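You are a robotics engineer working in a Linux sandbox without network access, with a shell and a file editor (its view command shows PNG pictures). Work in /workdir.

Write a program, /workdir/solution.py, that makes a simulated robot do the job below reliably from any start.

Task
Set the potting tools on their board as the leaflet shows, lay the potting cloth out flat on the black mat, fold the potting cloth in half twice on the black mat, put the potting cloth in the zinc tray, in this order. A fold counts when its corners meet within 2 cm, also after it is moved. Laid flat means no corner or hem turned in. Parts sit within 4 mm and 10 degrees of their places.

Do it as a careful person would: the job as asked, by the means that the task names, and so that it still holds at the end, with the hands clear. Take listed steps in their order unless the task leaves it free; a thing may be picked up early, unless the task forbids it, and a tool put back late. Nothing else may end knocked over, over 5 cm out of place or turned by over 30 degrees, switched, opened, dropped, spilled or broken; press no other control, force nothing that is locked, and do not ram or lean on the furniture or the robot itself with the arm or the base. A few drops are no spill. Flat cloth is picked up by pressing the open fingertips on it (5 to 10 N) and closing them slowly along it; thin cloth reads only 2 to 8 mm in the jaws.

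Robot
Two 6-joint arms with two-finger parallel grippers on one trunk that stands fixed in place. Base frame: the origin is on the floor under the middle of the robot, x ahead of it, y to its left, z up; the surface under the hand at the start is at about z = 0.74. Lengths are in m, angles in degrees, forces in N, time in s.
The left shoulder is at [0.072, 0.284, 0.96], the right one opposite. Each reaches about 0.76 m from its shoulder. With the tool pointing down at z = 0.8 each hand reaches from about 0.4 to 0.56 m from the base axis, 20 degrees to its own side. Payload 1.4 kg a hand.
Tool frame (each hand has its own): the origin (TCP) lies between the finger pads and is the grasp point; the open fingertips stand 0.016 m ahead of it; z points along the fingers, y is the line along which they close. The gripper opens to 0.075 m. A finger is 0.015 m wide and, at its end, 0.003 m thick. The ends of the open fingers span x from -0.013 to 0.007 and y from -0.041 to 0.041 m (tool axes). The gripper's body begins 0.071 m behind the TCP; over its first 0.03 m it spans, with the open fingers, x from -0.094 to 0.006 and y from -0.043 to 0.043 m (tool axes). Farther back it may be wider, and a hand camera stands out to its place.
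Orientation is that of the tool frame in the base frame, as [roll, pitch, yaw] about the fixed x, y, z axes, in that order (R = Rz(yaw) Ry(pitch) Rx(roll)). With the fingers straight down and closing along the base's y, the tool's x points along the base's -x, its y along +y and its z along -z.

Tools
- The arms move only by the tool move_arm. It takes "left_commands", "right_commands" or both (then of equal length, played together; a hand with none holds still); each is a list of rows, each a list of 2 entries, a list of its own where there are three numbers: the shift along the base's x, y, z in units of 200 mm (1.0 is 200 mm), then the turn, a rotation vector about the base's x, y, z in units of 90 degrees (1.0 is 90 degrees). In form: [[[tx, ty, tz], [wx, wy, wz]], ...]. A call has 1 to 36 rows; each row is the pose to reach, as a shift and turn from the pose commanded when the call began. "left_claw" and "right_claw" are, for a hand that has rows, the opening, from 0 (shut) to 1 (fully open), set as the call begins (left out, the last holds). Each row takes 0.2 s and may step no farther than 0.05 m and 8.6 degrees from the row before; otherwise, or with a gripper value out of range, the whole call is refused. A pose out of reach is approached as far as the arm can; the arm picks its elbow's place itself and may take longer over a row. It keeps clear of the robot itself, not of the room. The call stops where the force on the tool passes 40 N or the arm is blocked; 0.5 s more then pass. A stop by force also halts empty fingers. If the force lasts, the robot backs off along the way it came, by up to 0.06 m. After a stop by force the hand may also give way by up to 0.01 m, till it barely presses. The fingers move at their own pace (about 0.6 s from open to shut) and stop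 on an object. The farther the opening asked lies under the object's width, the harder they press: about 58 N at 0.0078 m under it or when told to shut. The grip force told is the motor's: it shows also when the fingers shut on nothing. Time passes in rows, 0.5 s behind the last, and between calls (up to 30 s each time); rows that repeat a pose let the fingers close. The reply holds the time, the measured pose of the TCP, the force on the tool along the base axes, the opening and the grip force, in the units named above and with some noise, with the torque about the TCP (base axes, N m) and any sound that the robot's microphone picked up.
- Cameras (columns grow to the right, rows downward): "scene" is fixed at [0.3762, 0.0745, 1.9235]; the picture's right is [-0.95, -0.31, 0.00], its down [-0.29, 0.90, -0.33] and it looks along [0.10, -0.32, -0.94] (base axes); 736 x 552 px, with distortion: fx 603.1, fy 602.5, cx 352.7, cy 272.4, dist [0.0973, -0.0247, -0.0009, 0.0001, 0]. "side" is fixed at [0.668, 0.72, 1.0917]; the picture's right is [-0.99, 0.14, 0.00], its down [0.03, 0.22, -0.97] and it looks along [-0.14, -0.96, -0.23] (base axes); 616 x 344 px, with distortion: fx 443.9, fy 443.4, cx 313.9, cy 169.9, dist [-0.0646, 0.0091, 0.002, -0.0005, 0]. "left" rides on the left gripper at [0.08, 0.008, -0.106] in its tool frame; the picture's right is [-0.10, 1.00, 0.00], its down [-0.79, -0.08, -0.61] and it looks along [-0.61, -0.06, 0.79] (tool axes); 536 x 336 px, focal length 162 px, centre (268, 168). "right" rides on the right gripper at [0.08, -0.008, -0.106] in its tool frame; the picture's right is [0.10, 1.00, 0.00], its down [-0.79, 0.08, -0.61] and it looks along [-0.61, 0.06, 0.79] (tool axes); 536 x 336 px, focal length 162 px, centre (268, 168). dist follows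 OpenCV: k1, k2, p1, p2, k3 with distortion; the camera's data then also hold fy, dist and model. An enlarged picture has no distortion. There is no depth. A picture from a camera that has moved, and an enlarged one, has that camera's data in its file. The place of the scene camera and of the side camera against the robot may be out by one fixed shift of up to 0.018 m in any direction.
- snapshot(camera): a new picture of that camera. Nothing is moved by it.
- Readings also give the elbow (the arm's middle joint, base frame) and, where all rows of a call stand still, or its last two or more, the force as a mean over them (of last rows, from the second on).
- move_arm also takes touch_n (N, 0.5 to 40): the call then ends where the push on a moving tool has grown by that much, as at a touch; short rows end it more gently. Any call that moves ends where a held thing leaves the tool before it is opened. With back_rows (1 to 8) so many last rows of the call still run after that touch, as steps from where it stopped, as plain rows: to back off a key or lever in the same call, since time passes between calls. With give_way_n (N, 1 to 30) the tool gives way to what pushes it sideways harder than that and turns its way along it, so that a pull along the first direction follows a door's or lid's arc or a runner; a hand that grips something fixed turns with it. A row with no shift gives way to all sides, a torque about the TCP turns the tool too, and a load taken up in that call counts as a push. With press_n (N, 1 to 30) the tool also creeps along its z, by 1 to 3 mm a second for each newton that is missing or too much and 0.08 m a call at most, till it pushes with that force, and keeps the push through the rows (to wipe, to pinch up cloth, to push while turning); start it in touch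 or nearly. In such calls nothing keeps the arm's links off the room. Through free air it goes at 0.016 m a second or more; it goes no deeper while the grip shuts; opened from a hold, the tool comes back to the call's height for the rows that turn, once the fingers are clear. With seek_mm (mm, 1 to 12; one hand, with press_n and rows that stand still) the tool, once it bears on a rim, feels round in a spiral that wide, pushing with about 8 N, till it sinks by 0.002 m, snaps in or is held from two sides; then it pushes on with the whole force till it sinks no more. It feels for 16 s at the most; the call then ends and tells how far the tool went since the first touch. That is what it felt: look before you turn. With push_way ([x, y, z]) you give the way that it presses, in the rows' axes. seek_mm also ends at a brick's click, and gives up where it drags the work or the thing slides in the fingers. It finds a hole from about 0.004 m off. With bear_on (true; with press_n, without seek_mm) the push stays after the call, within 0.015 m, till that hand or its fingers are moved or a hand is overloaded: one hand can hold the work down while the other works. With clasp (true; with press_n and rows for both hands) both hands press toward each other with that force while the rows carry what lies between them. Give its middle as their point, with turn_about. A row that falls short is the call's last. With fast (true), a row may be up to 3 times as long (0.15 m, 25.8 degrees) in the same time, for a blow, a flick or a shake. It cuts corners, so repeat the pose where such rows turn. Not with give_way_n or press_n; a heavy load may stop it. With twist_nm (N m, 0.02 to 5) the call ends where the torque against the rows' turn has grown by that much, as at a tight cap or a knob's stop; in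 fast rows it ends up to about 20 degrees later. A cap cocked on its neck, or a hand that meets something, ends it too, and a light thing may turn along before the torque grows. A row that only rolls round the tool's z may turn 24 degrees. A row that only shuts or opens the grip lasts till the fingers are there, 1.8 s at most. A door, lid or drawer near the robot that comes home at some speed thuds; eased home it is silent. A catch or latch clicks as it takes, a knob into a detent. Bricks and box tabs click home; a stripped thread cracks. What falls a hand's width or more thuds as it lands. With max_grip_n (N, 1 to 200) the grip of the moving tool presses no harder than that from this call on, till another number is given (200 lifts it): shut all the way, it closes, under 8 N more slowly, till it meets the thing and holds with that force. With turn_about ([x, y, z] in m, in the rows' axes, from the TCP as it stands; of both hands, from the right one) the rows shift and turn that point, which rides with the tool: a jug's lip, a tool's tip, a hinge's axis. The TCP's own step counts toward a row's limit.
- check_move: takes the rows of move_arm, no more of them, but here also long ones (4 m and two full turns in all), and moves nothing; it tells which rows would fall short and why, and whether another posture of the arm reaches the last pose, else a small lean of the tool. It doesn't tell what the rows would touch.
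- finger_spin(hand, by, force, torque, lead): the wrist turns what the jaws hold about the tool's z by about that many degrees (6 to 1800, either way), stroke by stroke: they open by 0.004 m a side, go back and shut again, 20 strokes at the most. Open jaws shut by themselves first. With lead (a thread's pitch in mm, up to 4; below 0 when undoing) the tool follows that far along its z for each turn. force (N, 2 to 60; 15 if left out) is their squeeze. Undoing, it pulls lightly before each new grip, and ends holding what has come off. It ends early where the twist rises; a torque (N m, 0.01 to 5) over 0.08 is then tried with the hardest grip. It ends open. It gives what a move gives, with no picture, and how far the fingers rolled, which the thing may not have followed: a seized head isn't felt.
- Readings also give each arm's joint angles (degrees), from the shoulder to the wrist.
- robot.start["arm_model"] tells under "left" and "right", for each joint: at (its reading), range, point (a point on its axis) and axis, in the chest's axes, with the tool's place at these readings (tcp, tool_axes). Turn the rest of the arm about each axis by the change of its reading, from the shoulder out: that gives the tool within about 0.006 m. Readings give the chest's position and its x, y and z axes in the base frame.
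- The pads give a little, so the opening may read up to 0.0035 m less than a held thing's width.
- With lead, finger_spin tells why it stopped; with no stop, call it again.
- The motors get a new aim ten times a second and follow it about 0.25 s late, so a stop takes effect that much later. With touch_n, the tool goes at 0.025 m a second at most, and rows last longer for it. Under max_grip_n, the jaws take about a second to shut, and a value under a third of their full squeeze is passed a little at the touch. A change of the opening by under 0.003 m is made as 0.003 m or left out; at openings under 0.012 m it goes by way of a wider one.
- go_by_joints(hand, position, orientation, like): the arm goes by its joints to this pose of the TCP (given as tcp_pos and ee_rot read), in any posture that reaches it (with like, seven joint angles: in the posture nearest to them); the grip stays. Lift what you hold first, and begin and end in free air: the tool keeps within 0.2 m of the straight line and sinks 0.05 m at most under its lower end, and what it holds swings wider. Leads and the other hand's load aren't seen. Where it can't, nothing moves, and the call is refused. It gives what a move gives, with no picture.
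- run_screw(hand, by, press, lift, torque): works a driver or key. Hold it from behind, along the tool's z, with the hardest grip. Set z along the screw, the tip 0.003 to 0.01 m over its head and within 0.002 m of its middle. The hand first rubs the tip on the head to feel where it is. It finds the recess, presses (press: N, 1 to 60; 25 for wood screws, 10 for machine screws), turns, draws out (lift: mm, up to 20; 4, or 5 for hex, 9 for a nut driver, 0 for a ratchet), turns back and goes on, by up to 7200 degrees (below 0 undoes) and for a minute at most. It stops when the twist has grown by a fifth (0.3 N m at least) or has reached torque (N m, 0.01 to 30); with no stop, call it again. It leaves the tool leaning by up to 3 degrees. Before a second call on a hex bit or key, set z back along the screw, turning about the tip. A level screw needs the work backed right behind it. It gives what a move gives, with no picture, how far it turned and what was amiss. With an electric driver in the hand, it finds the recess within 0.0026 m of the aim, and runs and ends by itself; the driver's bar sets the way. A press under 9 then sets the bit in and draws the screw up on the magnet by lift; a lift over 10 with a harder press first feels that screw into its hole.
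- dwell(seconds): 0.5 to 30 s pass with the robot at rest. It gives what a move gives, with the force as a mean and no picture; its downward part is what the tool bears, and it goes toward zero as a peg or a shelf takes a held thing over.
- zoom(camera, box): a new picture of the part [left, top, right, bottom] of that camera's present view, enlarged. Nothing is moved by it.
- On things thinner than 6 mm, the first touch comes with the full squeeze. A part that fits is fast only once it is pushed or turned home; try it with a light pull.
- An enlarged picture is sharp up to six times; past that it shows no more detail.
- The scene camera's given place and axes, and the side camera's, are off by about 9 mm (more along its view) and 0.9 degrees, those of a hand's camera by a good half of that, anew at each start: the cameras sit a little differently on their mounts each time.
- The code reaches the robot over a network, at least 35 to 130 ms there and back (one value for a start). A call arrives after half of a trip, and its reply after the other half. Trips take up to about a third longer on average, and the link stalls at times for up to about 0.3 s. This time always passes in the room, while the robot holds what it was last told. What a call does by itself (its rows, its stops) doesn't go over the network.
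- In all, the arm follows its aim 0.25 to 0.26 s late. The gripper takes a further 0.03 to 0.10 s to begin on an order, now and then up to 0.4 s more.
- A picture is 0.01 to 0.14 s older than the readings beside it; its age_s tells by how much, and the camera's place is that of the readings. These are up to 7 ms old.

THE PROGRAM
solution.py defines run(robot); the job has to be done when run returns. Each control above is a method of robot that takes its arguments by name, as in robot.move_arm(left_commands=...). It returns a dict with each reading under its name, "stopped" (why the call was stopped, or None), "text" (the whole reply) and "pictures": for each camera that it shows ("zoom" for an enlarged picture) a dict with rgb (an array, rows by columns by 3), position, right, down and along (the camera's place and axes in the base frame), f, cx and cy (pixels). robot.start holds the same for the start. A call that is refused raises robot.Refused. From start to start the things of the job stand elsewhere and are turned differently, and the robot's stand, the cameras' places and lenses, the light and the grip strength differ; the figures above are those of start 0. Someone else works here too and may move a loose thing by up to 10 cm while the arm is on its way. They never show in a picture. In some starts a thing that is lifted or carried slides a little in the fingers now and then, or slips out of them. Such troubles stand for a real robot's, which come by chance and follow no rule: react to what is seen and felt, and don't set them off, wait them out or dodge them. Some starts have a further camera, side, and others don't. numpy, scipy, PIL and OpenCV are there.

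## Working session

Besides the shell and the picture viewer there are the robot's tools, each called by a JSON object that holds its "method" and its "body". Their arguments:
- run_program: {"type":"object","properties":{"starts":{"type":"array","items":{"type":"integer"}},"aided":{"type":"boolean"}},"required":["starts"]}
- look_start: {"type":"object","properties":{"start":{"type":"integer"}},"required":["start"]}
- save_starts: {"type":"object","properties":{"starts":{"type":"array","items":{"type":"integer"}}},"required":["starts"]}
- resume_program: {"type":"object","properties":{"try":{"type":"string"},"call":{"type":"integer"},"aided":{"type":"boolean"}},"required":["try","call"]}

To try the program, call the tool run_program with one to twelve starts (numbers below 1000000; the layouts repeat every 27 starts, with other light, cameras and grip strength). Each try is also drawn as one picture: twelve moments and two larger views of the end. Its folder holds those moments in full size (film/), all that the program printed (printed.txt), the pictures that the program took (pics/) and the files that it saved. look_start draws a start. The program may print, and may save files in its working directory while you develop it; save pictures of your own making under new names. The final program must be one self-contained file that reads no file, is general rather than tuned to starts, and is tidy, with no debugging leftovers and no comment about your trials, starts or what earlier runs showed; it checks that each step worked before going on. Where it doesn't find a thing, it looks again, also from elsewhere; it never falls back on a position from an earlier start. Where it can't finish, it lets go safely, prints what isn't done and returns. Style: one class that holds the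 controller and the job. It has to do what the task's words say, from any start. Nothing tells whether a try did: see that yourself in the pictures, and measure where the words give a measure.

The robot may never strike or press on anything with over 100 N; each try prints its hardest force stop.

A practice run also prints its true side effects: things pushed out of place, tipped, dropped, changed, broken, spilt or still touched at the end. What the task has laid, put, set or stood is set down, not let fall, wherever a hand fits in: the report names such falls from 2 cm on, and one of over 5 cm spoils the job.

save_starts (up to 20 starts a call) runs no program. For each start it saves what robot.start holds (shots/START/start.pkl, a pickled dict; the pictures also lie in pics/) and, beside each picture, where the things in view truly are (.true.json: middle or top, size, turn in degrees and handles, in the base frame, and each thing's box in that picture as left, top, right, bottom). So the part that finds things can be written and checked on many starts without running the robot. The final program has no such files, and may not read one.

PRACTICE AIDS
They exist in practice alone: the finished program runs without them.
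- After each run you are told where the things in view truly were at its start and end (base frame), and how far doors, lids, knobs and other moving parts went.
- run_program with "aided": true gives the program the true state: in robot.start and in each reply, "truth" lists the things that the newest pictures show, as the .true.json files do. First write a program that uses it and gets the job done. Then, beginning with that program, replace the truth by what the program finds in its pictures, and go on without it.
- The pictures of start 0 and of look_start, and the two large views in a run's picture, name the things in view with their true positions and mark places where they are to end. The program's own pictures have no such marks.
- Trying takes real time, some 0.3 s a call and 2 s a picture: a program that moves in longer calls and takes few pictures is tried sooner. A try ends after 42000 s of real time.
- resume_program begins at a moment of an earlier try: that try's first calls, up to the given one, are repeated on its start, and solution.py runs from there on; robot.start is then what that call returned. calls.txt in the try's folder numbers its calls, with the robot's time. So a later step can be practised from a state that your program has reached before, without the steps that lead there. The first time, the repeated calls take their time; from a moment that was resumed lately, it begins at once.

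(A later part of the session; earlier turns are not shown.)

```bash
cd /workdir && ./sh.sh runs/035_start7
```

```text
calib 2.8
BOARD ([513.0, 440.0], 73.0)
   shove left [15. 61.  0.] cost 0.2 lean 22 share 0.89 139
BOARD ([532.0, 493.0], 71.0) intr 0.027 [-0.018 -0.053  0.   ]
   [stop] 149 stopped in row 1 (left hand): the held thing left the tool; the comman
TOOLS False t 1212
TRAY ([474.0, -309.0], -16.0)
TRAY ([474.0, -309.0], -16.0) intr -0.055 [ 0. -0.  0.]
CHECKPOINT items call 1156 clock 1215.7
ROUND 000_round share 0.19 {'left': '0.9', 'right': '0.0'} open 0.18 tshort [351, 262, 244, 156] z [29, 1, 1, 33] t 1216 n 1158
   stretch 0.196 -> 0.256 0.213 0.0143 0.0031
   lay way 151 cost 0.29 15.1 drag 0.07 len 0.40 [array([0.363, 0.335]), array([0.271, 0.171])]
ROUND 001_round share 0.48 {'left': '0.6', 'right': '0.8'} open 0.48 tshort [356, 53, 49, 86] z [5, 1, -4, 16] t 1282 n 1194
   hand cam right 0
   stretch 0.212 -> 0.302 0.280 0.0034 0.0034
   lay way -179 cost 0.06 10.6 drag 0.07 len 0.35 [array([0.271, 0.247]), array([ 0.275, -0.019])]
ROUND 002_round share 0.57 {'left': '1.0', 'right': '1.0'} open 0.57 tshort [347, 36, 25, 40] z [4, 1, -1, 15] t 1348 n 1230
   [stop] 1255 stopped in row 4 (left hand): the held thing left the tool; the comman
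   stretch 0.172 -> 0.172 0.172 0.0 0.0023
   lay way 141 cost 0.01 18.0 drag 0.07 len 0.36 [array([0.288, 0.284])]
ROUND 003_round share 0.38 {'left': '0.0', 'right': '0.1'} open 0.36 tshort [280, 114, 126, 304] z [3, 4, 3, 1] t 1418 n 1268
   stretch 0.208 -> 0.328 0.284 0.0031 0.0029
   lay way -179 cost 0.06 10.7 drag 0.07 len 0.35 [array([0.271, 0.243]), array([ 0.274, -0.014])]
ROUND 004_round share 0.68 {'left': '0.8', 'right': '1.0'} open 0.68 tshort [5, 60, 117, 230] z [9, 20, 3, 2] t 1478 n 1304
   stretch 0.265 -> 0.325 0.284 0.0023 0.0023
   lay way -9 cost 0.17 6.3 drag 0.07 len 0.35 [array([0.675, 0.227]), array([ 0.634, -0.03 ])]
SMOOTH 005_smooth share 0.963 flaw 39 astray 52 [4, 3, 4, 2] [1, 3, 3, 0] [1, 39, 21, -2] [16, 27] open 0.95 tshort [46, 14, 5, 6] z [1, 17, 6, 1] t 1540
SMOOTH 006_smooth share 0.988 flaw 12 astray 33 [4, 4, 4, 2] [3, 7, 0, 0] [0, 3, 11, 7] [-2, 17] open 0.98 tshort [6, 14, 10, 7] z [1, 12, 7, 3] t 1563
SMOOTH 007_smooth share 1.009 flaw 6 astray 16 [4, 4, 5, 3] [3, 6, 2, 0] [-1, 1, -2, -4] [-4, 0] open 0.99 tshort [4, 3, 2, 7] z [1, 8, 6, 3] t 1578
CHECKPOINT flat call 1364 clock 1580.0
   fold1 (88, 50, array([0.44 , 0.097]), 48, array([2.5, 2.2, 8.9]))
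   shift left [-0.9  2.9] 0.96 known 0.78
   shift right [-1.1 -0.1] 0.98 known 0.81
   laid {'01': [0, -5, 10], '23': [9, 12, -6]}
FOLD 010_fold1 share 0.515 {'01': [0, -5, 10], '23': [8, 12, -6]} top 0.762 t 1638 n 1393
CHECKPOINT fold1 call 1394 clock 1639.0
   top-bottom along way -9.0
   way [0.67 0.74]
FOLD 011_stroked share 0.514 {'01': [1, -5, 10], '23': [9, 12, -6]} top 0.762 t 1657 n 1406
   fold2 2.6806205276307624 (-36, array([0.04 , 0.021, 0.005]))
   shift left [-5.6 -5.4] 0.89 known 0.77
   shift right [-0.4  3.6] 0.94 known 0.84
   again {'left': array([ 5.6, -0.7,  0. ])}
FOLD 014_fold2 share 0.514 {'01': [1, -5, 10], '23': [9, 12, -6]} top 0.762 t 1703 n 1437
   fold2 2.6812502612117974 (-36, array([0.04 , 0.021, 0.005]))
   shift left [-6.4 -4.9] 0.89 known 0.77
   shift right [-0.4  3.9] 0.94 known 0.84
   again {'left': array([10.7, -3.1,  0. ])}
   again {'left': array([-1. ,  2.2,  0. ])}
   again {'left': array([-1. ,  2.6,  0. ])}
FOLD 017_fold2 share 0.514 {'01': [1, -5, 10], '23': [9, 12, -6]} top 0.762 t 1754 n 1472
   shove left [ -9. -26.   0.] cost 1.0 lean 32 share 0.86 126
   shove left [32. 31.  0.] cost 0.8 lean 27 share 0.35 49
   shove left [17. 17.  0.] cost 0.8 lean 27 share 0.28 37
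   shove left [39. 38.  0.] cost 0.8 lean 23 share 0.31 40
   shove left [19. 23.  0.] cost 1.1 lean 27 share 0.33 45
RETURN True ([522.0, 462.0], 72.0) ([474.0, -309.0], -16.0)
END ['[ 4.3 -0.4 -0.8] -4 tilt 1', '[-466.7  743.5 -790.8] 3 tilt 90', '[ 3.1 -1.2  0.2] -14 tilt 1', '[ 2.7 -0.2  0.7] -2 tilt 1', '[ 3.6 -0.2  0.2] 0 tilt 1', '[ 2.7 -0.1  0.2] 0 tilt 1', '[2.3 0.7 
```

```bash
cd /workdir && for s in 7 22; do echo == $s; cut -c1-190 runs/035_start$s/dev.txt | awk '/TOOLS/{exit} {print}' | grep -v "board share\|tray score" | head -70; done
```

```text
== 7
calib 2.8
   seek squeeze bottle 0.58 0.63 err [2 7 1] 3 tilt 0
   seek air blower 0.64 0.67 err [2 8 1] 3 tilt 0
   seek twine spool 0.84 0.81 err [0 6 1] 3 tilt 0
   seek powder tub 0.80 0.79 err [1 6 1] 3 tilt 0
   seek purple dibber 0.75 0.75 err [3 3 0] 1 tilt 0
   seek blue brush 0.85 0.85 err [4 5 0] 1 tilt 0
   seek yellow rake 0.81 0.78 err [2 1 0] 2 tilt 0
   seek red spade 0.87 0.85 err [3 4 0] 1 tilt 0
   seek white fork 0.73 0.48 err [4 6 1] 2 tilt 0
BOARD ([513.0, 440.0], 73.0)
   shove left [15. 61.  0.] cost 0.2 lean 22 share 0.89 139
   haul left [18. 73.  0.] miss 2.4 [-0.5 -0.3  0.1 -0.8  2.7 -0.5] [-5.3, -3.3, 1.4]
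BOARD ([532.0, 493.0], 71.0) intr 0.027 [-0.018 -0.053  0.   ]
   stay squeeze bottle 0.56 [0. 0. 0.] 0 err [2 7 1] 3 tilt 0
   stay air blower 0.63 [-0.  0.  0.] 0 err [2 8 1] 3 tilt 0
   stay twine spool 0.86 [-0. -0.  0.] 0 err [0 6 1] 3 tilt 0
   stay powder tub 0.81 [ 0. -0.  0.] 0 err [1 6 1] 3 tilt 0
   stay purple dibber 0.77 [-0.  0. -0.] 0 err [2 3 0] 1 tilt 0
   stay blue brush 0.85 [0. 0. 0.] 0 err [4 5 1] 1 tilt 0
   stay yellow rake 0.81 [ 0.  0. -0.] 0 err [2 1 0] 2 tilt 0
   stay red spade 0.87 [ 0.  0. -0.] 0 err [3 4 0] 1 tilt 0
   stay white fork 0.75 [-1. -3. -0.] 0 err [3 3 0] 2 tilt 0
MOVE air blower right relay cost 4.3 lean 24 h 0.852 to [0.33 0.07] t 104
   look right 0.87 0.73 [-5.9 -4.2 -2. ] err [-4  4 -2] 3 tilt 0
   grip right 0.0421 [[2.1, -0.0, 2.2], [-0.1, 0.5, 0.3]]
   in hand 0.71 0.61 [[-1.5, 0.5, -0.3], [0.0, -1.5, 0.0]] err [-6  5  4] 2 tilt 1
   above [[-0.1, -0.2, -0.5], [-0.1, -0.1, -0.0]]
   down [[0.7, 2.8, 3.7], [0.9, -0.2, -0.0]] [-1.0, -0.4, 5.5]
MOVE air blower left seat cost 0.4 lean -0 h 0.826 to [0.4  0.58] t 136
   look left 0.89 0.85 [3.3 2.2 3.5] err [-4  7  3] 3 tilt 0
   grip left 0.0426 [[0.9, 0.7, -0.7], [0.1, 0.5, -0.1]]
   in hand 0.63 0.53 [[-0.3, 0.0, -1.5], [-0.0, -2.0, 0.0]] err [-13   7   3] 4 tilt 3
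   seat 0.84 324 [-0.   0.3  0.5 -0.7  4.7 -0.7] sd [0.9 0.7 1.2]
   above [[-0.8, 0.8, -1.5], [-0.1, 0.2, 0.2]]
   down [[1.9, -2.4, 0.9], [-0.3, -0.1, -0.4]] [1.1, 3.3, 8.1]
   seat 0.89 328 [ 0.1  0.4 -0.1 -0.4  3.1 -0.1] sd [0.9 0.6 0.9]
   sits 0.90 0.86 [[-0.0, 1.5, 2.5], [0.2, 0.4, -0.0]] TRUE [-0.6  1.6 -0.8] -2 tilt 0
===== air blower True TRUE [-0.6  1.6 -0.8] -2 tilt 0
   stay squeeze bottle 0.57 [-0. -0.  0.] 0 err [2 7 1] 3 tilt 0
   stay air blower 0.74 [0. 3. 0.] 0 err [-12   6   1] 3 tilt 0
   stay twine spool 0.87 [ 0. -0.  0.] 0 err [0 6 1] 3 tilt 0
   stay powder tub 0.79 [0. 0. 0.] 0 err [1 6 1] 3 tilt 0
   stay purple dibber 0.76 [-0. -0. -0.] 0 err [2 3 0] 1 tilt 0
   stay blue brush 0.85 [-0. -0.  0.] 0 err [4 5 1] 1 tilt 0
   stay yellow rake 0.81 [-0. -0. -0.] 0 err [2 1 0] 2 tilt 0
   stay red spade 0.87 [ 0.  0. -0.] 0 err [3 4 0] 1 tilt 0
   stay white fork 0.76 [ 1. -0. -0.] -2 err [4 3 0] -0 tilt 0
MOVE squeeze bottle right relay cost 2.3 lean 12 h 0.840 to [0.33 0.04] t 178
   look right 0.77 0.71 [-3.7 -3.4  0.1] err [-2  4  1] 3 tilt 0
   grip right 0.0413 [[-0.7, 0.8, -0.6], [-0.0, -0.2, -0.1]]
   in hand 0.79 0.79 [[-1.9, -0.0, -0.8], [-0.4, -0.2, -0.0]] err [-5  5  5] 3 tilt 1
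   above [[0.5, 2.3, 1.1], [0.4, -0.1, 0.1]]
   down [[1.3, 0.2, 3.2], [0.2, -0.1, -0.2]] [0.0, 0.9, 5.9]
MOVE squeeze bottle left seat cost 0.2 lean -0 h 0.841 to [0.38 0.5 ] t 209
   look left 0.79 0.74 [ 3.7 -0.4  3.2] err [-4  6  3] 3 tilt 0
   grip left 0.0408 [[0.4, 0.3, -1.5], [-0.3, 0.1, -0.1]]
   in hand 0.86 0.79 [[-1.5, 0.4, -0.8], [-0.0, -1.2, -0.0]] err [-11   8   3] 3 tilt 2
   seat 0.88 404 [0.2 0.3 0.2 0.5 4.8 1. ] sd [0.4 0.6 0.9]
   [stop] 149 stopped in row 1 (left hand): the held thing left the tool; the comman
   above [[0.1, -0.7, -1.0], [0.2, 0.1, -0.2]]
   down [[0.2, 2.4, -3.5], [0.2, -0.0, 0.1]] [-0.6, -0.5, 1.1]
   seat 0.90 428 [ 0.3  0.2 -0.3  1.3  4.1  1.7] sd [0.4 0.6 0.9]
   sits 0.01 0.01 [[-1.7, 0.3, 0.1], [0.0, 0.0, -0.0]] TRUE [-514.6  733.9 -790.8] 4 tilt 90
===== squeeze bottle False TRUE [-514.6  733.9 -790.8] 4 tilt 90
   seek squeeze bottle 0.30 0.25 err [1094   67  783] -3 tilt 90
   seek squeeze bottle 0.29 0.24 err [1094   67  783] -3 tilt 90
   seek squeeze bottle 0.28 0.23 err [1094   68  783] -3 tilt 90
   seek squeeze bottle 0.32 0.26 err [1039 -250  783] -3 tilt 90
   seek squeeze bottle 0.19 0.13 err [1064  771  783] -3 tilt 90
== 22
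calib 3.8
   seek squeeze bottle 0.66 0.69 err [ 3  2 -1] -0 tilt 0
   seek air blower 0.79 0.90 err [ 4  3 -2] -0 tilt 0
   seek twine spool 0.90 0.92 err [ 3  1 -1] -0 tilt 0
   seek powder tub 0.85 0.79 err [ 3  1 -1] -0 tilt 0
   seek purple dibber 0.67 0.72 err [3 0 0] -0 tilt 0
   seek blue brush 0.74 0.75 err [3 3 0] -0 tilt 0
   seek yellow rake 0.74 0.69 err [2 1 0] -0 tilt 0
   seek red spade 0.72 0.78 err [2 1 0] -0 tilt 0
   seek white fork 0.70 0.48 err [5 3 1] -1 tilt 0
BOARD ([507.0, 335.0], -18.0)
   shove left [ 15. 122.   0.] cost 0.2 lean 23 share 0.98 311
   haul left [ 17. 134.   0.] miss 2.3 [-0.9  0.1 -0.2  0.3  1.8 -0.2] [2.7, -3.5, -0.9]
BOARD ([532.0, 451.0], -15.0) intr 0.016 [-0.024 -0.116 -0.   ]
   stay squeeze bottle 0.66 [ 0. -0.  0.] 0 err [ 3  2 -1] -0 tilt 0
   stay air blower 0.79 [-0. -0. -0.] 0 err [ 4  2 -2] -0 tilt 0
   stay twine spool 0.84 [ 0. -0.  0.] 0 err [ 3  1 -1] -0 tilt 0
   stay powder tub 0.87 [ 0. -0.  0.] 0 err [ 3  1 -1] -0 tilt 0
   stay purple dibber 0.69 [-0. -0. -0.] 0 err [3 0 0] -0 tilt 0
   stay blue brush 0.74 [-0.  0. -0.] 0 err [3 3 0] -0 tilt 0
   stay yellow rake 0.68 [-0. -2. -0.] 0 err [ 2 -1  0] -0 tilt 0
   stay red spade 0.70 [ 0.  0. -0.] 0 err [2 1 0] -0 tilt 0
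   stay white fork 0.64 [-2. -1.  0.] 0 err [3 2 1] -1 tilt 0
MOVE air blower right relay cost 7.7 lean 33 h 0.905 to [0.4 0.2] t 110
   look right 0.52 0.44 [-3.9 -2.6 -1.2] err [ 0  0 -3] -0 tilt 0
   stay squeeze bottle 0.66 [ 0. -0.  0.] 0 err [ 3  2 -1] -0 tilt 0
   stay air blower 0.80 [5. 2. 0.] 0 err [ 4  2 -3] -0 tilt 0
   stay twine spool 0.84 [-0. -0.  0.] 0 err [ 3  1 -1] -0 tilt 0
   stay powder tub 0.89 [ 0. -0.  0.] 0 err [ 3  1 -1] -0 tilt 0
   stay purple dibber 0.71 [-0. -2. -0.] 0 err [ 2 -2  0] -0 tilt 0
   stay blue brush 0.75 [ 0. -0. -0.] 0 err [3 3 0] -0 tilt 0
   stay yellow rake 0.71 [-0. -3. -0.] 0 err [ 2 -4  0] -0 tilt 0
   stay red spade 0.71 [ 0. -0. -0.] 0 err [2 1 0] -0 tilt 0
   stay white fork 0.69 [2. 0. 0.] 0 err [5 2 1] -1 tilt 0
MOVE air blower None t 126
   stay squeeze bottle 0.67 [-0.  0.  0.] 0 err [ 3  2 -1] -0 tilt 0
   stay air blower 0.81 [-0.  0. -0.] 0 err [ 4  2 -3] -0 tilt 0
   stay twine spool 0.85 [ 0. -0.  0.] 0 err [ 3  1 -1] -0 tilt 0
   stay powder tub 0.88 [-0.  0.  0.] 0 err [ 3  1 -1] -0 tilt 0
   stay purple dibber 0.71 [-0. -0. -0.] 0 err [ 2 -2  0] -0 tilt 0
   stay blue brush 0.70 [ 0. -0. -0.] 0 err [3 3 0] -0 tilt 0
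   stay yellow rake 0.72 [ 1.  3. -0.] 0 err [ 2 -1  0] -0 tilt 0
   stay red spade 0.71 [ 0. -0. -0.] 0 err [2 1 0] -0 tilt 0
   stay white fork 0.67 [-1. -7. -0.] 1 err [ 4 -5  1] 1 tilt 0
MOVE air blower None t 126
   stay squeeze bottle 0.67 [-0.  0.  0.] 0 err [ 3  2 -1] -0 tilt 0
   stay air blower 0.81 [ 0. -0. -0.] 0 err [ 4  2 -3] -0 tilt 0
   stay twine spool 0.86 [-0.  0.  0.] 0 err [ 3  1 -1] -0 tilt 0
   stay powder tub 0.89 [ 0. -0.  0.] 0 err [ 3  1 -1] -0 tilt 0
   stay purple dibber 0.70 [-0. -0. -0.] 0 err [ 2 -2  0] -0 tilt 0
   stay blue brush 0.73 [-0.  0. -0.] 0 err [3 3 0] -0 tilt 0
   stay yellow rake 0.61 [-1. -4.  0.] -1 err [ 2 -5  0] -1 tilt 0
   stay red spade 0.73 [-0.  0. -0.] 0 err [2 1 0] 0 tilt 0
   stay white fork 0.68 [-0. -0.  0.] 0 err [ 4 -5  1] 1 tilt 0
MOVE air blower None t 126
   stay squeeze bottle 0.67 [ 0. -0.  0.] 0 err [ 3  2 -1] -0 tilt 0
   stay air blower 0.81 [-0.  0. -0.] 0 err [ 4  2 -3] -0 tilt 0
   stay twine spool 0.85 [0. 0. 0.] 0 err [ 3  1 -1] -0 tilt 0
   stay powder tub 0.88 [-0. -0.  0.] 0 err [ 3  1 -1] -0 tilt 0
   stay purple dibber 0.68 [-0. -0. -0.] 0 err [ 2 -2  0] -0 tilt 0
   stay blue brush 0.74 [ 0. -0. -0.] 0 err [3 3 0] -0 tilt 0
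   stay yellow rake 0.66 [0. 1. 0.] 1 err [ 2 -4  0] -0 tilt 0
   stay red spade 0.71 [ 0. -0. -0.] 0 err [2 1 0] -0 tilt 0
   stay white fork 0.70 [ 1.  6. -0.] -2 err [5 2 1] -1 tilt 0
MOVE air blower None t 126
   stay squeeze bottle 0.67 [-0.  0.  0.] 0 err [ 3  2 -1] -0 tilt 0
   stay air blower 0.82 [ 0.  0. -0.] 0 err [ 4  2 -3] -0 tilt 0
   stay twine spool 0.84 [-0.  0.  0.] 0 err [ 3  1 -1] -0 tilt 0
   stay powder tub 0.89 [0. 0. 0.] 0 err [ 3  1 -1] -0 tilt 0
   stay purple dibber 0.68 [ 0.  0. -0.] 0 err [ 2 -2  0] -0 tilt 0
```

```bash
cd /workdir && cat src/k_items.py
```

```text
    # ------------------------------------------------------------ finding the potting tools

    def floor_under(self, points):
        inside = [distance_to(solid(T, (*half, 1.0)), points) < 0 for T, half in ((self.board, BOARD_HALF), (self.tray, TRAY_HALF))]
        return np.select(inside, [BOARD_Z, TRAY_Z], MAT_Z - 0.001)

    def hidden_by_items(self, cam, skip=None):
        mask = cam.covered.astype(np.uint8)
        for item in KIT:
            if item is not skip and item.name in self.poses:
                for part in item.parts:
                    paint_hull(mask, cam, apply(self.poses[item.name], part.points))
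        return cv2.dilate(mask, np.ones((5, 5), np.uint8))

    def fit_board(self, cam, board, spread, reaches, about=np.eye(4)):
        """Fits the board's pose to a picture; the spread is of its turn and shift about a place on it."""
        hidden = self.hidden_by_items(cam)

        def moved(v):
            return nudged(board @ about, v) @ inverse(about)

        fit = fit_outlines(lambda v: [(cam, moved(v), lambda: board_edges(cam, moved(v)), hidden)], spread, reaches, tolerance=1.3)
        fit.pose = moved(fit.v)
        return fit

    def track_furniture(self, cam, ours=False):
        """Follows the board and the tray in a scene picture; where someone else has put them is their place from then on."""
        level, before = [1e-5, 1e-5, 0.03, 0.01, 0.01, 1e-5], {"board": self.board, "tray": self.tray}
        fit = self.fit_board(cam, self.board, level, (6, 3, 2))
        if fit.share < 0.6:
            board = find_board(cam)[0]
            fit = fit if board is None else max(fit, self.fit_board(cam, board, level, (6, 3, 2)), key=lambda f: f.good)
        log('   board share %.2f' % fit.share, np.round((fit.pose - self.board)[:2, 3] * 1e3, 1))  # DEV
        self.board = fit.pose
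        self.poses.update({item.name: self.board @ item.seat for item in KIT if item.name in self.seated})
        tray, score = find_tray(cam, self.tray)
        log('   tray score %.2f' % score, np.round((tray - self.tray)[:2, 3] * 1e3, 1))  # DEV
        self.tray = tray
        for name, T in before.items():
            shift = (getattr(self, name) - T)[:3, 3]
            self.homes[name] = shifted(self.homes.get(name, T), shift * (norm(shift) > 0.035 and not ours))

    def map_ground(self, cam):
        """Maps how far each place round the mat lies from anything but bare mat or table, and boxes the heaped cloth."""
        grid = box_grid(self.mat[:2, 3], (0.6, 0.6), 0.01, MAT_Z)
        pixels = project(cam, grid).reshape(121, 121, 2)
        on_mat = (distance_to(solid(self.mat, (*MAT_HALF + 0.01, 1.0)), grid) < 0).reshape(121, 121)
        bare = np.maximum(sample(likeness(cam, "mat"), pixels) * on_mat, sample(likeness(cam, "table"), pixels)) > 0.4
        bare = ndimage.binary_closing(bare) & ((self.floor_under(grid) < MAT_Z) & (apply(inverse(self.table_frame()), grid)[:, 0] < 0.27)).reshape(121, 121)
        self.ground = NS(origin=grid[0, :2], room=ndimage.distance_transform_edt(bare) * 0.01)
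        view, self.heap = self.look_at_cloth(), []
        if view is not None:
            middle, size, angle = cv2.minAreaRect(view.outline.astype(np.float32))
            self.heap = [solid(flat_pose(*middle, MAT_Z, math.radians(angle)), (*np.maximum(np.array(size) / 2 - inset, 0), height), 0.04)
                         for inset, height in ((0.04, 0.04), (0.07, 0.075))]

    def search_area(self, middle):
        """An enlarged scene picture round a place, without the look-alikes on leaflet and tags, and the places in it."""
        places = box_grid(middle, (0.2, 0.2), 0.004)
        places[:, 2] = self.floor_under(places)
        cam = self.zoom_on("scene", box_corners([*middle, TABLE_Z + 0.06], [0.21, 0.21, 0.06]))
        mask, leaflet = cam.covered.astype(np.uint8), self.furniture()["leaflet"][0]
        paint_hull(mask, cam, apply(leaflet.T, box_corners([0, 0, 0], leaflet.half * [0.3, 0.9, 0.8])))
        for y in TAGS.values():
            paint_hull(mask, cam, apply(self.board, box_corners([TAG_X, y, 0], [*TAG_HALF + 0.002, 0])))
        rim = np.min([distance_to(s, places) for s in self.furniture()["tray"]], 0)
        return cover(cam, mask), places[(np.abs(apply(inverse(self.table_frame()), places)[:, 0] - 0.1) < 0.35) & (rim > 0.013)]

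    def locate(self, item, areas):
        """Seeks an item where it last was, else all over the table; areas holds the pictures taken so far."""
        def area(middle):
            key = tuple(middle[:2].round(3))
            areas[key] = areas.get(key) or self.search_area(middle[:2])
            return areas[key]

        seen = item.name in self.poses
        known = self.poses.pop(item.name, pose(self.poses.get("squeeze bottle", self.tray)[:3, :3], self.tray[:3, 3]))
        first = {TRAY_Z: self.tray, BOARD_Z: self.board}.get(float(self.floor_under(known[:3, 3])), known)[:3, 3]
        best = seek_item(area(first)[0], item, box_grid(known[:2, 3], (0.008, 0.008), 0.004, known[2, 3]), known) if seen else None
        if best: log('   stay', item.name, '%.2f' % best.quality, np.round((best.pose - known)[:3, 3] * 1e3), round(math.degrees(wrap(heading(best.pose[:, 0]) - heading(known[:, 0])))), dev_miss(self, item, best.pose))  # DEV
        if best is None or best.quality < (0.3 if item.name in self.seated else 0.47):
            tiles = apply(self.table_frame(), box_grid((0.1, 0), (0.15, 0.72), 0.33))
            taken = [s for name, parts in self.item_solids().items() for s in parts if name in areas["found"] | self.seated]
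            taken += [solid(P, (0, 0, 1), 0.02) for name, P in self.decoys if name == item.name]
            for middle in [first, *sorted(tiles, key=lambda p: norm(p - known[:3, 3]))]:
                cam, places = area(middle)
                free = np.min([distance_to(s, places) for s in taken] + [np.ones(len(places))], 0) > 0.006
                fit = seek_item(cam, item, places[free] + item.rest * UP, known)
                log('   seek', item.name, fit and '%.2f %.2f' % (fit.quality, fit.share), dev_miss(self, item, fit and fit.pose))  # DEV
                best = fit if fit and (best is None or fit.quality > best.quality) else best
                if best and best.quality > 0.56:
                    break
            if best is None or best.quality < 0.42:
                self.decoys = [d for d in self.decoys if d[0] != item.name]
                return
        self.poses[item.name] = best.pose
        areas["found"].add(item.name)

    def review(self):
        """Looks over the whole table: board, tray, free ground, and which items are in their seats."""
        self.park()
        cam = self.picture("scene")
        self.track_furniture(cam)
        areas = {"found": set()}
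        for item in sorted(KIT, key=lambda item: {"grey": 0, "pale": 2}.get(item.parts[0].colour, 1)):
            self.locate(item, areas)
            shift, twist = pose_change(self.board @ item.seat, self.poses.get(item.name, self.tray))
            if norm(shift) < (0.007 if item.name in self.seated else 0.003) and norm(twist) < 0.14:
                self.seated.add(item.name)
                self.poses[item.name] = self.board @ item.seat
            else:
                self.seated.discard(item.name)
        self.map_ground(cam)

    def look_at_item(self, hand, item):
        """An item's pose as a hand's camera sees it near where it is expected, or None."""
        P = self.poses[item.name]
        for reach in (0.005, 0.014):
            cam = self.zoom_on(hand, apply(P, item.bulk)[:, None] + box_corners([0, 0, 0], 3 * reach + 0.003))
            fit = spot_item(cam, item, P, [0.004, 0.004, 0.002 if item.upright else 9 * reach, reach, reach, 0.002])
            log('   look', hand, '%.2f %.2f' % (fit.quality, fit.share), np.round((fit.pose - P)[:3, 3] * 1e3, 1), dev_miss(self, item, fit.pose)); dev_pic(self, 'look', cam, item, fit.pose)  # DEV
            if fit.quality > (0.45 if item.parts[0].colour == "pale" else 0.34):
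                return flat_pose(*fit.pose[:3, 3], heading(fit.pose[:, 0]))
        return None

    def look_in_hand(self, hand, item, grasp):
        """The tool's pose in the frame of the item that it holds, which may have slid in the fingers."""
        T = self.where(hand)
        P, closing = T @ inverse(grasp), unit(T[:3, 1] * [1, 1, 0])
        cam = develop(self.zoom_on(hand, apply(P, item.bulk)[:, None] + box_corners([0, 0, 0], 0.014)), self.gains[hand])
        axes = np.array([np.cross(closing, UP), closing, UP]).T
        fit = spot_item(cam, squashed(item, grasp[:3, 1], self.gap(hand)), P, [0.005, 0.07, 0.008, 0.003, 0.0007, 0.005], axes)
        log('   in hand %.2f %.2f' % (fit.quality, fit.share), np.round(pose_change(P, fit.pose) @ axes * [[1e3], [57.3]], 1).tolist(), dev_miss(self, item, fit.pose)); dev_pic(self, 'held', cam, item, fit.pose)  # DEV
        self.poses[item.name] = fit.pose if fit.quality > 0.36 else P
        return inverse(self.poses[item.name]) @ T

    def look_at_seat(self, hand, item):
        """The pose of an item's seat as a hand's camera sees it, or None if the board is not where it was."""
        cam = self.picture(hand)
        fit = self.fit_board(cam, self.board, [0.008, 0.008, 0.015, 0.005, 0.005, 0.003], (10, 6, 3, 2), item.seat)
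        log('   seat %.2f %d' % (fit.share, fit.good), np.round(fit.v * np.repeat([57.3, 1e3], 3), 1), 'sd', np.round(np.sqrt(np.diag(fit.covariance))[3:] * 1e3, 1)); dev_pic(self, 'board', cam, item, fit.pose)  # DEV
        return fit.pose @ item.seat if fit.share > 0.45 else None

    def sits_well(self, hand, item):
        """Whether a hand's camera shows an item in its seat."""
        seat = self.look_at_seat(hand, item)
        if seat is None:
            return False
        cam = self.zoom_on(hand, apply(seat, item.bulk)[:, None] + box_corners([0, 0, 0], 0.015))
        fit = spot_item(cam, item, seat, [0.02, 0.02, 0.002 if item.upright else 0.03, 0.004, 0.004, 0.0015])
        miss = pose_change(seat, fit.pose)
        log('   sits %.2f %.2f' % (fit.quality, fit.share), np.round(miss @ seat[:3, :3] * [[1e3], [57.3]], 1).tolist(), dev_seat(self, item)); dev_pic(self, 'sits', cam, item, fit.pose)  # DEV
        return fit.quality > 0.36 and norm(miss[0, :2]) < 0.005 and miss[0, 2] < 0.004 and norm(miss[1]) < 0.12

    # ------------------------------------------------------------ planning a tool's way

    def eased(self, hand, T, most=0.42):
        """Tool poses that lean outward, about the TCP, as little as brings them well within reach."""
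        out = T[:, :3, 3] - SHOULDER[hand]
        axes = np.cross(out, UP) / np.linalg.norm(out[:, :2], axis=1, keepdims=True)
        options = np.tile(T, (5, 1, 1, 1))
        for option, lean in zip(options, np.linspace(0, most, 5)):
            option[:, :3, :3] = Rotation.from_rotvec(lean * axes).as_matrix() @ T[:, :3, :3]
        ease = np.minimum(self.angles_for(hand, options)[1], 0.2) - 0.02 * np.arange(5)[:, None]
        return options[ease.argmax(0), np.arange(len(T))]

    def hover_over(self, hand, T):
        """Where a hand waits before it goes down to tool poses."""
        return self.eased(hand, (pose(p=0.05 * UP) @ T @ STAND_OFF).reshape(-1, 4, 4)).reshape(T.shape)

    def access_cost(self, hand, item, places, grasps):
        """What it costs a hand to come to an item and to leave it, for item poses that stand on one level."""
        T, floor = places @ grasps, self.floor_under(places[0, :3, 3])
        lifted = self.eased(hand, pose(p=0.04 * UP) @ T, item.sway)
        stations = np.concatenate([T, T @ blend(np.eye(4), STAND_OFF, 0.5), T @ STAND_OFF, self.hover_over(hand, T), lifted])
        slack, room = self.pose_quality(hand, stations, item.opening, (item.name, "table", OTHER[hand], "board" * int(floor == BOARD_Z)))
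        body = hand_balls(item.opening)
        body = body[body[:, 2] < -0.025]
        slack, room = slack.reshape(5, -1).min(0), room.reshape(5, -1).min(0)
        room = np.minimum(room, (placed(T, body[:, :3])[..., 2] - body[:, 3]).min(1) - floor - 0.004)
        reach = np.linalg.norm(T[:, :2, 3] - SHOULDER[hand][:2], axis=1)
        return ((1.5 if item.upright else 5) * (1 + T[:, 2, 2]) + 4 * np.maximum(reach - 0.5, 0) + 5 * np.maximum(0.25 - slack, 0)
                + 100 * np.maximum(0.02 - room, 0) + 50 * ((slack < 0.03) | (room < 0.001)))

    def best_tilts(self, hand, item, P, grasps, dislike=12):
        """For each grasp, the cost of access to an item's pose, and that pose rolled as suits the hand best."""
        cost = self.access_cost(hand, item, np.repeat(P @ item.tilts, len(grasps), 0), np.tile(grasps, (len(item.tilts), 1, 1)))
        cost = cost.reshape(-1, len(grasps)) + dislike * item.tilts[:, 2, 1, None] ** 2
        return cost.min(0), P @ item.tilts[cost.argmin(0)]

    def plan_lift(self, hand, item, A, B, grasp):
        """Tool poses that swing an item from over one pose to over another, round or over what stands between; and their cost."""
        out = np.array([A, B])[:, :2, 3] - SHOULDER[hand][:2]
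        bearing, radius = np.arctan2(out[:, 1], out[:, 0]), np.linalg.norm(out, axis=1)
        spin = np.diff(bearing + wrap(np.array([heading((P @ grasp)[:, 1]) for P in (A, B)]) - math.pi / 2 - bearing))[0]
        s = np.pad(np.linspace(0, 1, 2 + int(max(norm(out[1] - out[0]) / 0.035, abs(spin) / 0.2))), 3, "edge")
        turns = np.array([pose(turn(spin * x * UP)) @ blend(A, pose(turn(-spin * UP)) @ B, x) for x in s])

        def tools(steps, detours):
            P, at = turns[steps], np.interp(s[steps], (0, 1), bearing)
            xy = SHOULDER[hand][:2] + ((np.interp(s[steps], (0, 1), radius) + detours[:, 0]) * [np.cos(at), np.sin(at)]).T
            P[:, :3, 3] = lift_to(xy, LIFT_Z + item.rest + detours[:, 1])
            return self.eased(hand, P @ grasp, item.sway), np.linalg.norm(xy[:, None] - SHOULDER[hand][:2] - out, axis=2).min(1)

        for detours in (DETOURS[:1], DETOURS):
            T, from_end = tools(np.repeat(np.arange(len(s)), len(detours)), np.tile(detours, (len(s), 1)))
            slack, room = self.pose_quality(hand, T, item.width, (item.name, OTHER[hand]), balls_at(apply(inverse(grasp), item.bulk), 0.002))
            wanted = np.minimum(0.004 + 0.3 * from_end, 0.018)
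            costs = (np.maximum(0.15 - slack, 0) + 60 * np.maximum(wanted - room, 0) + 50 * (room < 0.4 * wanted)).reshape(len(s), -1)
            if costs.sum() < 0.1:
                break
        route, cost = cheapest_route(costs + detours[:, 1], detours)
        chosen = ndimage.gaussian_filter1d(detours[route], 0.6, axis=0)
        chosen[[0, -1]] = 0
        moves = np.r_[True, (np.abs(np.diff(np.column_stack([s, chosen]), axis=0)) > 1e-3).any(1)]
        return list(tools(np.nonzero(moves)[0], chosen[moves])[0]), cost

    def relay_places(self, item):
        """Poses in which an item can be set down on free ground, and their costs."""
        spots = lift_to(self.ground.origin + 0.01 * np.argwhere(self.ground.room[::3, ::3] > 0.035) * 3, MAT_Z + item.rest)
        spots = spots[np.max([np.linalg.norm(spots - SHOULDER[h], axis=1) for h in HANDS], 0) < 0.72]
        S = level_poses(spots, np.radians(np.arange(0, 360, 20)))
        room = map_value(self.ground, self.ground.room, placed(S, item.bulk[::3])).min(1, initial=1)
        return S[room > 0.015], 25 * np.maximum(0.06 - room[room > 0.015], 0)

    def easiest_grasps(self, hand, S, grasps, ends, costs):
        """For each of the poses, which grasp looks easiest between there and its end pose, and a rough cost of that."""
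        best = np.argsort(costs)[:14]
        T = S[:, None] @ grasps[best]
        q, slack = self.angles_for(hand, T)
        slack = np.minimum(slack, self.angles_for(hand, pose(p=0.08 * UP) @ T)[1])
        swing = np.abs(q - self.angles_for(hand, ends[best] @ grasps[best])[0]) @ [0.5, 0.3, 0.3, 0.1, 0.3, 0.15]
        cost = costs[best] + swing + 5 * np.maximum(0.25 - slack, 0) + 50 * (slack < 0.03)
        return best[cost.argmin(1)], cost.min(1)

    def plan_move(self, item, holder=None, grasp=None, relay_cost=2.0):
        """The best next move of an item: into its seat, or to a place from where it can be brought there; or None."""
        P, seat = self.poses[item.name], self.board @ item.seat
        grasps = item.grasps if holder is None else grasp[None]
        takes = {h: self.best_tilts(h, item, P, grasps) for h in HANDS} if holder is None else {holder: (np.zeros(1), P[None])}
        gives = {h: self.best_tilts(h, item, seat, item.grasps, 50) for h in HANDS}
        moves = []

        def consider(hand, k, target, cost, final):
            if cost < min([m.cost for m in moves] + [50]):
                way, more = self.plan_lift(hand, item, takes[hand][1][k], target, grasps[k])
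                moves.append(NS(hand=hand, grasp=grasps[k], start=takes[hand][1][k], target=target, way=way, final=final, cost=cost + more))

        for hand, (cost, _) in takes.items():
            more, ends = gives[hand] if holder is None else self.best_tilts(hand, item, seat, grasps, 50)
            for k in np.argsort(cost + more)[:8]:
                consider(hand, k, ends[k], (cost + more)[k], True)
        S, ground = self.relay_places(item)
        pairs = [(a, b) for a in takes for b in HANDS if len(S) and takes[a][0].min() + gives[b][0].min() + relay_cost < min([m.cost for m in moves] + [50])]
        for first, second in pairs:
            (i, a), (k, b) = (self.easiest_grasps(first, S, grasps, *takes[first][::-1]), self.easiest_grasps(second, S, item.grasps, *gives[second][::-1]))
            order = np.argsort(a + b + ground)
            order = order[np.sort(np.unique(S[order, :2, 3].round(3), axis=0, return_index=True)[1])][:60]
            cost = (relay_cost + ground[order] + takes[first][0][i[order]] + gives[second][0][k[order]]
                    + self.access_cost(first, item, S[order], grasps[i[order]]) + self.access_cost(second, item, S[order], item.grasps[k[order]]))
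            for c, n in sorted(zip(cost, order))[:6]:
                if c < min([m.cost for m in moves] + [50]):
                    consider(first, i[n], S[n], c + self.plan_lift(second, item, S[n], gives[second][1][k[n]], item.grasps[k[n]])[1], False)
        return min((m for m in moves if m.cost < 50), key=lambda m: m.cost, default=None)

    # ------------------------------------------------------------ moving a tool

    def holds(self, hand, item):
        return abs(self.gap(hand) - item.width + 0.003) < 0.008

    def back_off(self, hand, T):
        """Draws the open hand back from a tool pose and up."""
        return self.follow({hand: [T @ STAND_OFF, self.hover_over(hand, T)]}, 0.03, still=0)

    def feel_floor(self, hand, item, T):
        """Touches the ground beside a flat item; gives the tool pose put right in height, or None if a finger stands on something."""
        P = self.poses[item.name]
        clear = item.rest - GRIP_DEPTH if self.floor_under(P[:3, 3]) < P[2, 3] - 0.006 else 0.0005
        for depth in (clear + 0.007, clear + 0.014):
            self.follow({hand: [shifted(T, -depth * UP)]}, 0.008, free=False)
            sunk = T[2, 3] - self.where(hand)[2, 3]
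            if sunk < depth - 0.003:
                break
        log('   floor %.1f of %.1f' % (sunk * 1e3, depth * 1e3), self.reading[hand + '_ft_force'])  # DEV
        return shifted(T, (clear - sunk) * UP) if sunk > clear - 0.008 else None

    def pick_item(self, item, move):
        """Looks at an item from close by and grips it; gives the tool's pose in the item's frame, or None."""
        hand, tilt = move.hand, inverse(self.poses[item.name]) @ move.start
        T = move.start @ move.grasp
        self.travel(hand, self.hover_over(hand, T), item.opening, still=0)
        for _ in range(3):
            self.follow({hand: [T @ STAND_OFF]}, 0.03, still=3)
            P = self.look_at_item(hand, item)
            if P is None or self.access_cost(hand, item, (P @ tilt)[None], move.grasp[None])[0] > 50:
                self.follow({hand: [self.hover_over(hand, T)]}, 0.03, still=0)
                if P is None:
                    self.decoys.append((item.name, self.poses.pop(item.name)))
                else:
                    self.poses[item.name] = P
                return None
            change, self.poses[item.name] = pose_change(self.poses[item.name], P), P
            T = P @ tilt @ move.grasp
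            if norm(change[0]) < 0.012 and norm(change[1]) < 0.1:
                break
        near = T @ pose(p=-(0.035 if item.upright else 0.02) * UP)
        stopped = self.follow({hand: [near]}, 0.02)
        self.settle(hand, near, 0.0015, 2)
        goal = None if stopped else T if item.upright else self.feel_floor(hand, item, T)
        if goal is not None and not self.follow({hand: [goal]}, 0.01):
            self.settle(hand, goal, 0.002 if item.upright else 0.0012, 2)
            reached = self.where(hand)
            self.work_jaws([hand], 0, 2, max_grip_n=item.force)
            log('   grip', hand, self.gap(hand), np.round(pose_change(goal, reached) @ T[:3, :3] * [[1e3], [57.3]], 1).tolist())  # DEV
            if self.holds(hand, item):
                return move.grasp @ pose(p=(inverse(goal) @ reached)[:3, 3] * [1, 0, 1])
        self.work_jaws([hand], item.opening)
        self.back_off(hand, T)
        return None

    def lower_item(self, hand, item, T):
        """Lowers the held item until it rests; tells whether it came down as far as this tool pose."""
        above = shifted(T, (0.018 if item.upright else 0.012) * UP)
        self.follow({hand: [above]}, 0.015)
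        self.settle(hand, above, 0.0012, 5)
        log('   above', np.round(pose_change(above, self.where(hand)) * [[1e3], [57.3]], 1).tolist())  # DEV
        self.follow({hand: [shifted(T, -0.005 * UP)]}, 0.007, free=False, still=2)
        log('   down', np.round(pose_change(T, self.where(hand)) * [[1e3], [57.3]], 1).tolist(), self.reading[hand + '_ft_force'])  # DEV
        left = self.where(hand)[:3, 3] - T[:3, 3]
        return left[2] < 0.0055 if item.upright else left[2] < 0.0025 or (left[2] < 0.007 and norm(left[:2]) < 0.0025)

    def deliver(self, item, move, grasp):
        """Carries the held item where the move takes it and sets it down there; False if it is lost on the way."""
        hand = move.hand
        for _ in range(3):
            for way, step, still in (move.way[:1], 0.015, 1), (move.way[1:], 0.04, 4):
                if self.holds(hand, item):
                    self.follow({hand: way}, step, still=still)
                    self.poses[item.name] = self.where(hand) @ inverse(grasp)
            if not self.holds(hand, item):
                log('   LOST', self.gap(hand))  # DEV
                self.follow({hand: [shifted(self.where(hand), 0.06 * UP)]}, 0.03, still=0)
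                return False
            for _ in range(3):
                grasp = self.look_in_hand(hand, item, grasp)
                seat = self.look_at_seat(hand, item) if move.final else None
                if move.final and seat is None:
                    break
                target = seat @ inverse(self.board @ item.seat) @ move.target if move.final else move.target
                T = target @ grasp
                if self.lower_item(hand, item, T) or not move.final:
                    self.release(hand, item, target, T, move.final)
                    return True
                self.follow({hand: [shifted(T, 0.025 * UP)]}, 0.015, still=3)
            self.track_furniture(self.picture("scene"))
            move = self.plan_move(item, hand, grasp) or move
        self.lower_item(hand, item, move.target @ grasp)
        self.release(hand, item, move.target, move.target @ grasp, move.final)
        return True

    def release(self, hand, item, target, T, final):
        self.work_jaws([hand], item.opening)
        self.poses[item.name] = flat_pose(*target[:3, 3], heading(target[:, 0]))
        self.follow({hand: [T @ pose(p=-0.02 * UP)]}, 0.01, still=0)
        self.follow({hand: [T @ STAND_OFF]}, 0.025, still=3 * final)
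        if final and self.sits_well(hand, item):
            self.seated.add(item.name)
        self.follow({hand: [self.hover_over(hand, T)]}, 0.03, still=0)

    def set_tools(self):
        """Brings each item into its seat, by way of a place on the table where no one hand reaches both."""
        tries, relays, item = dict.fromkeys([i.name for i in KIT], 0), 0, None
        while True:
            if item is None:
                self.review()
                item = next((i for i in KIT if i.name not in self.seated and tries[i.name] < 9), None)
                if item is None:
                    return len(self.seated) == len(KIT)
            tries[item.name] += 1
            move = self.plan_move(item, relay_cost=2.0 + 2 * relays) if item.name in self.poses else None
            log('MOVE', item.name, move and dev_move(move), 't %.0f' % self.reading['clock'])  # DEV
            self.park([h for h in HANDS if move is None or h != move.hand])
            grasp = move and self.pick_item(item, move)
            relayed = grasp is not None and self.deliver(item, move, grasp) and not move.final
            if move and move.final: log('=====', item.name, item.name in self.seated, dev_seat(self, item))  # DEV
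            item, relays = (item, relays + 1) if relayed else (None, 0)
```

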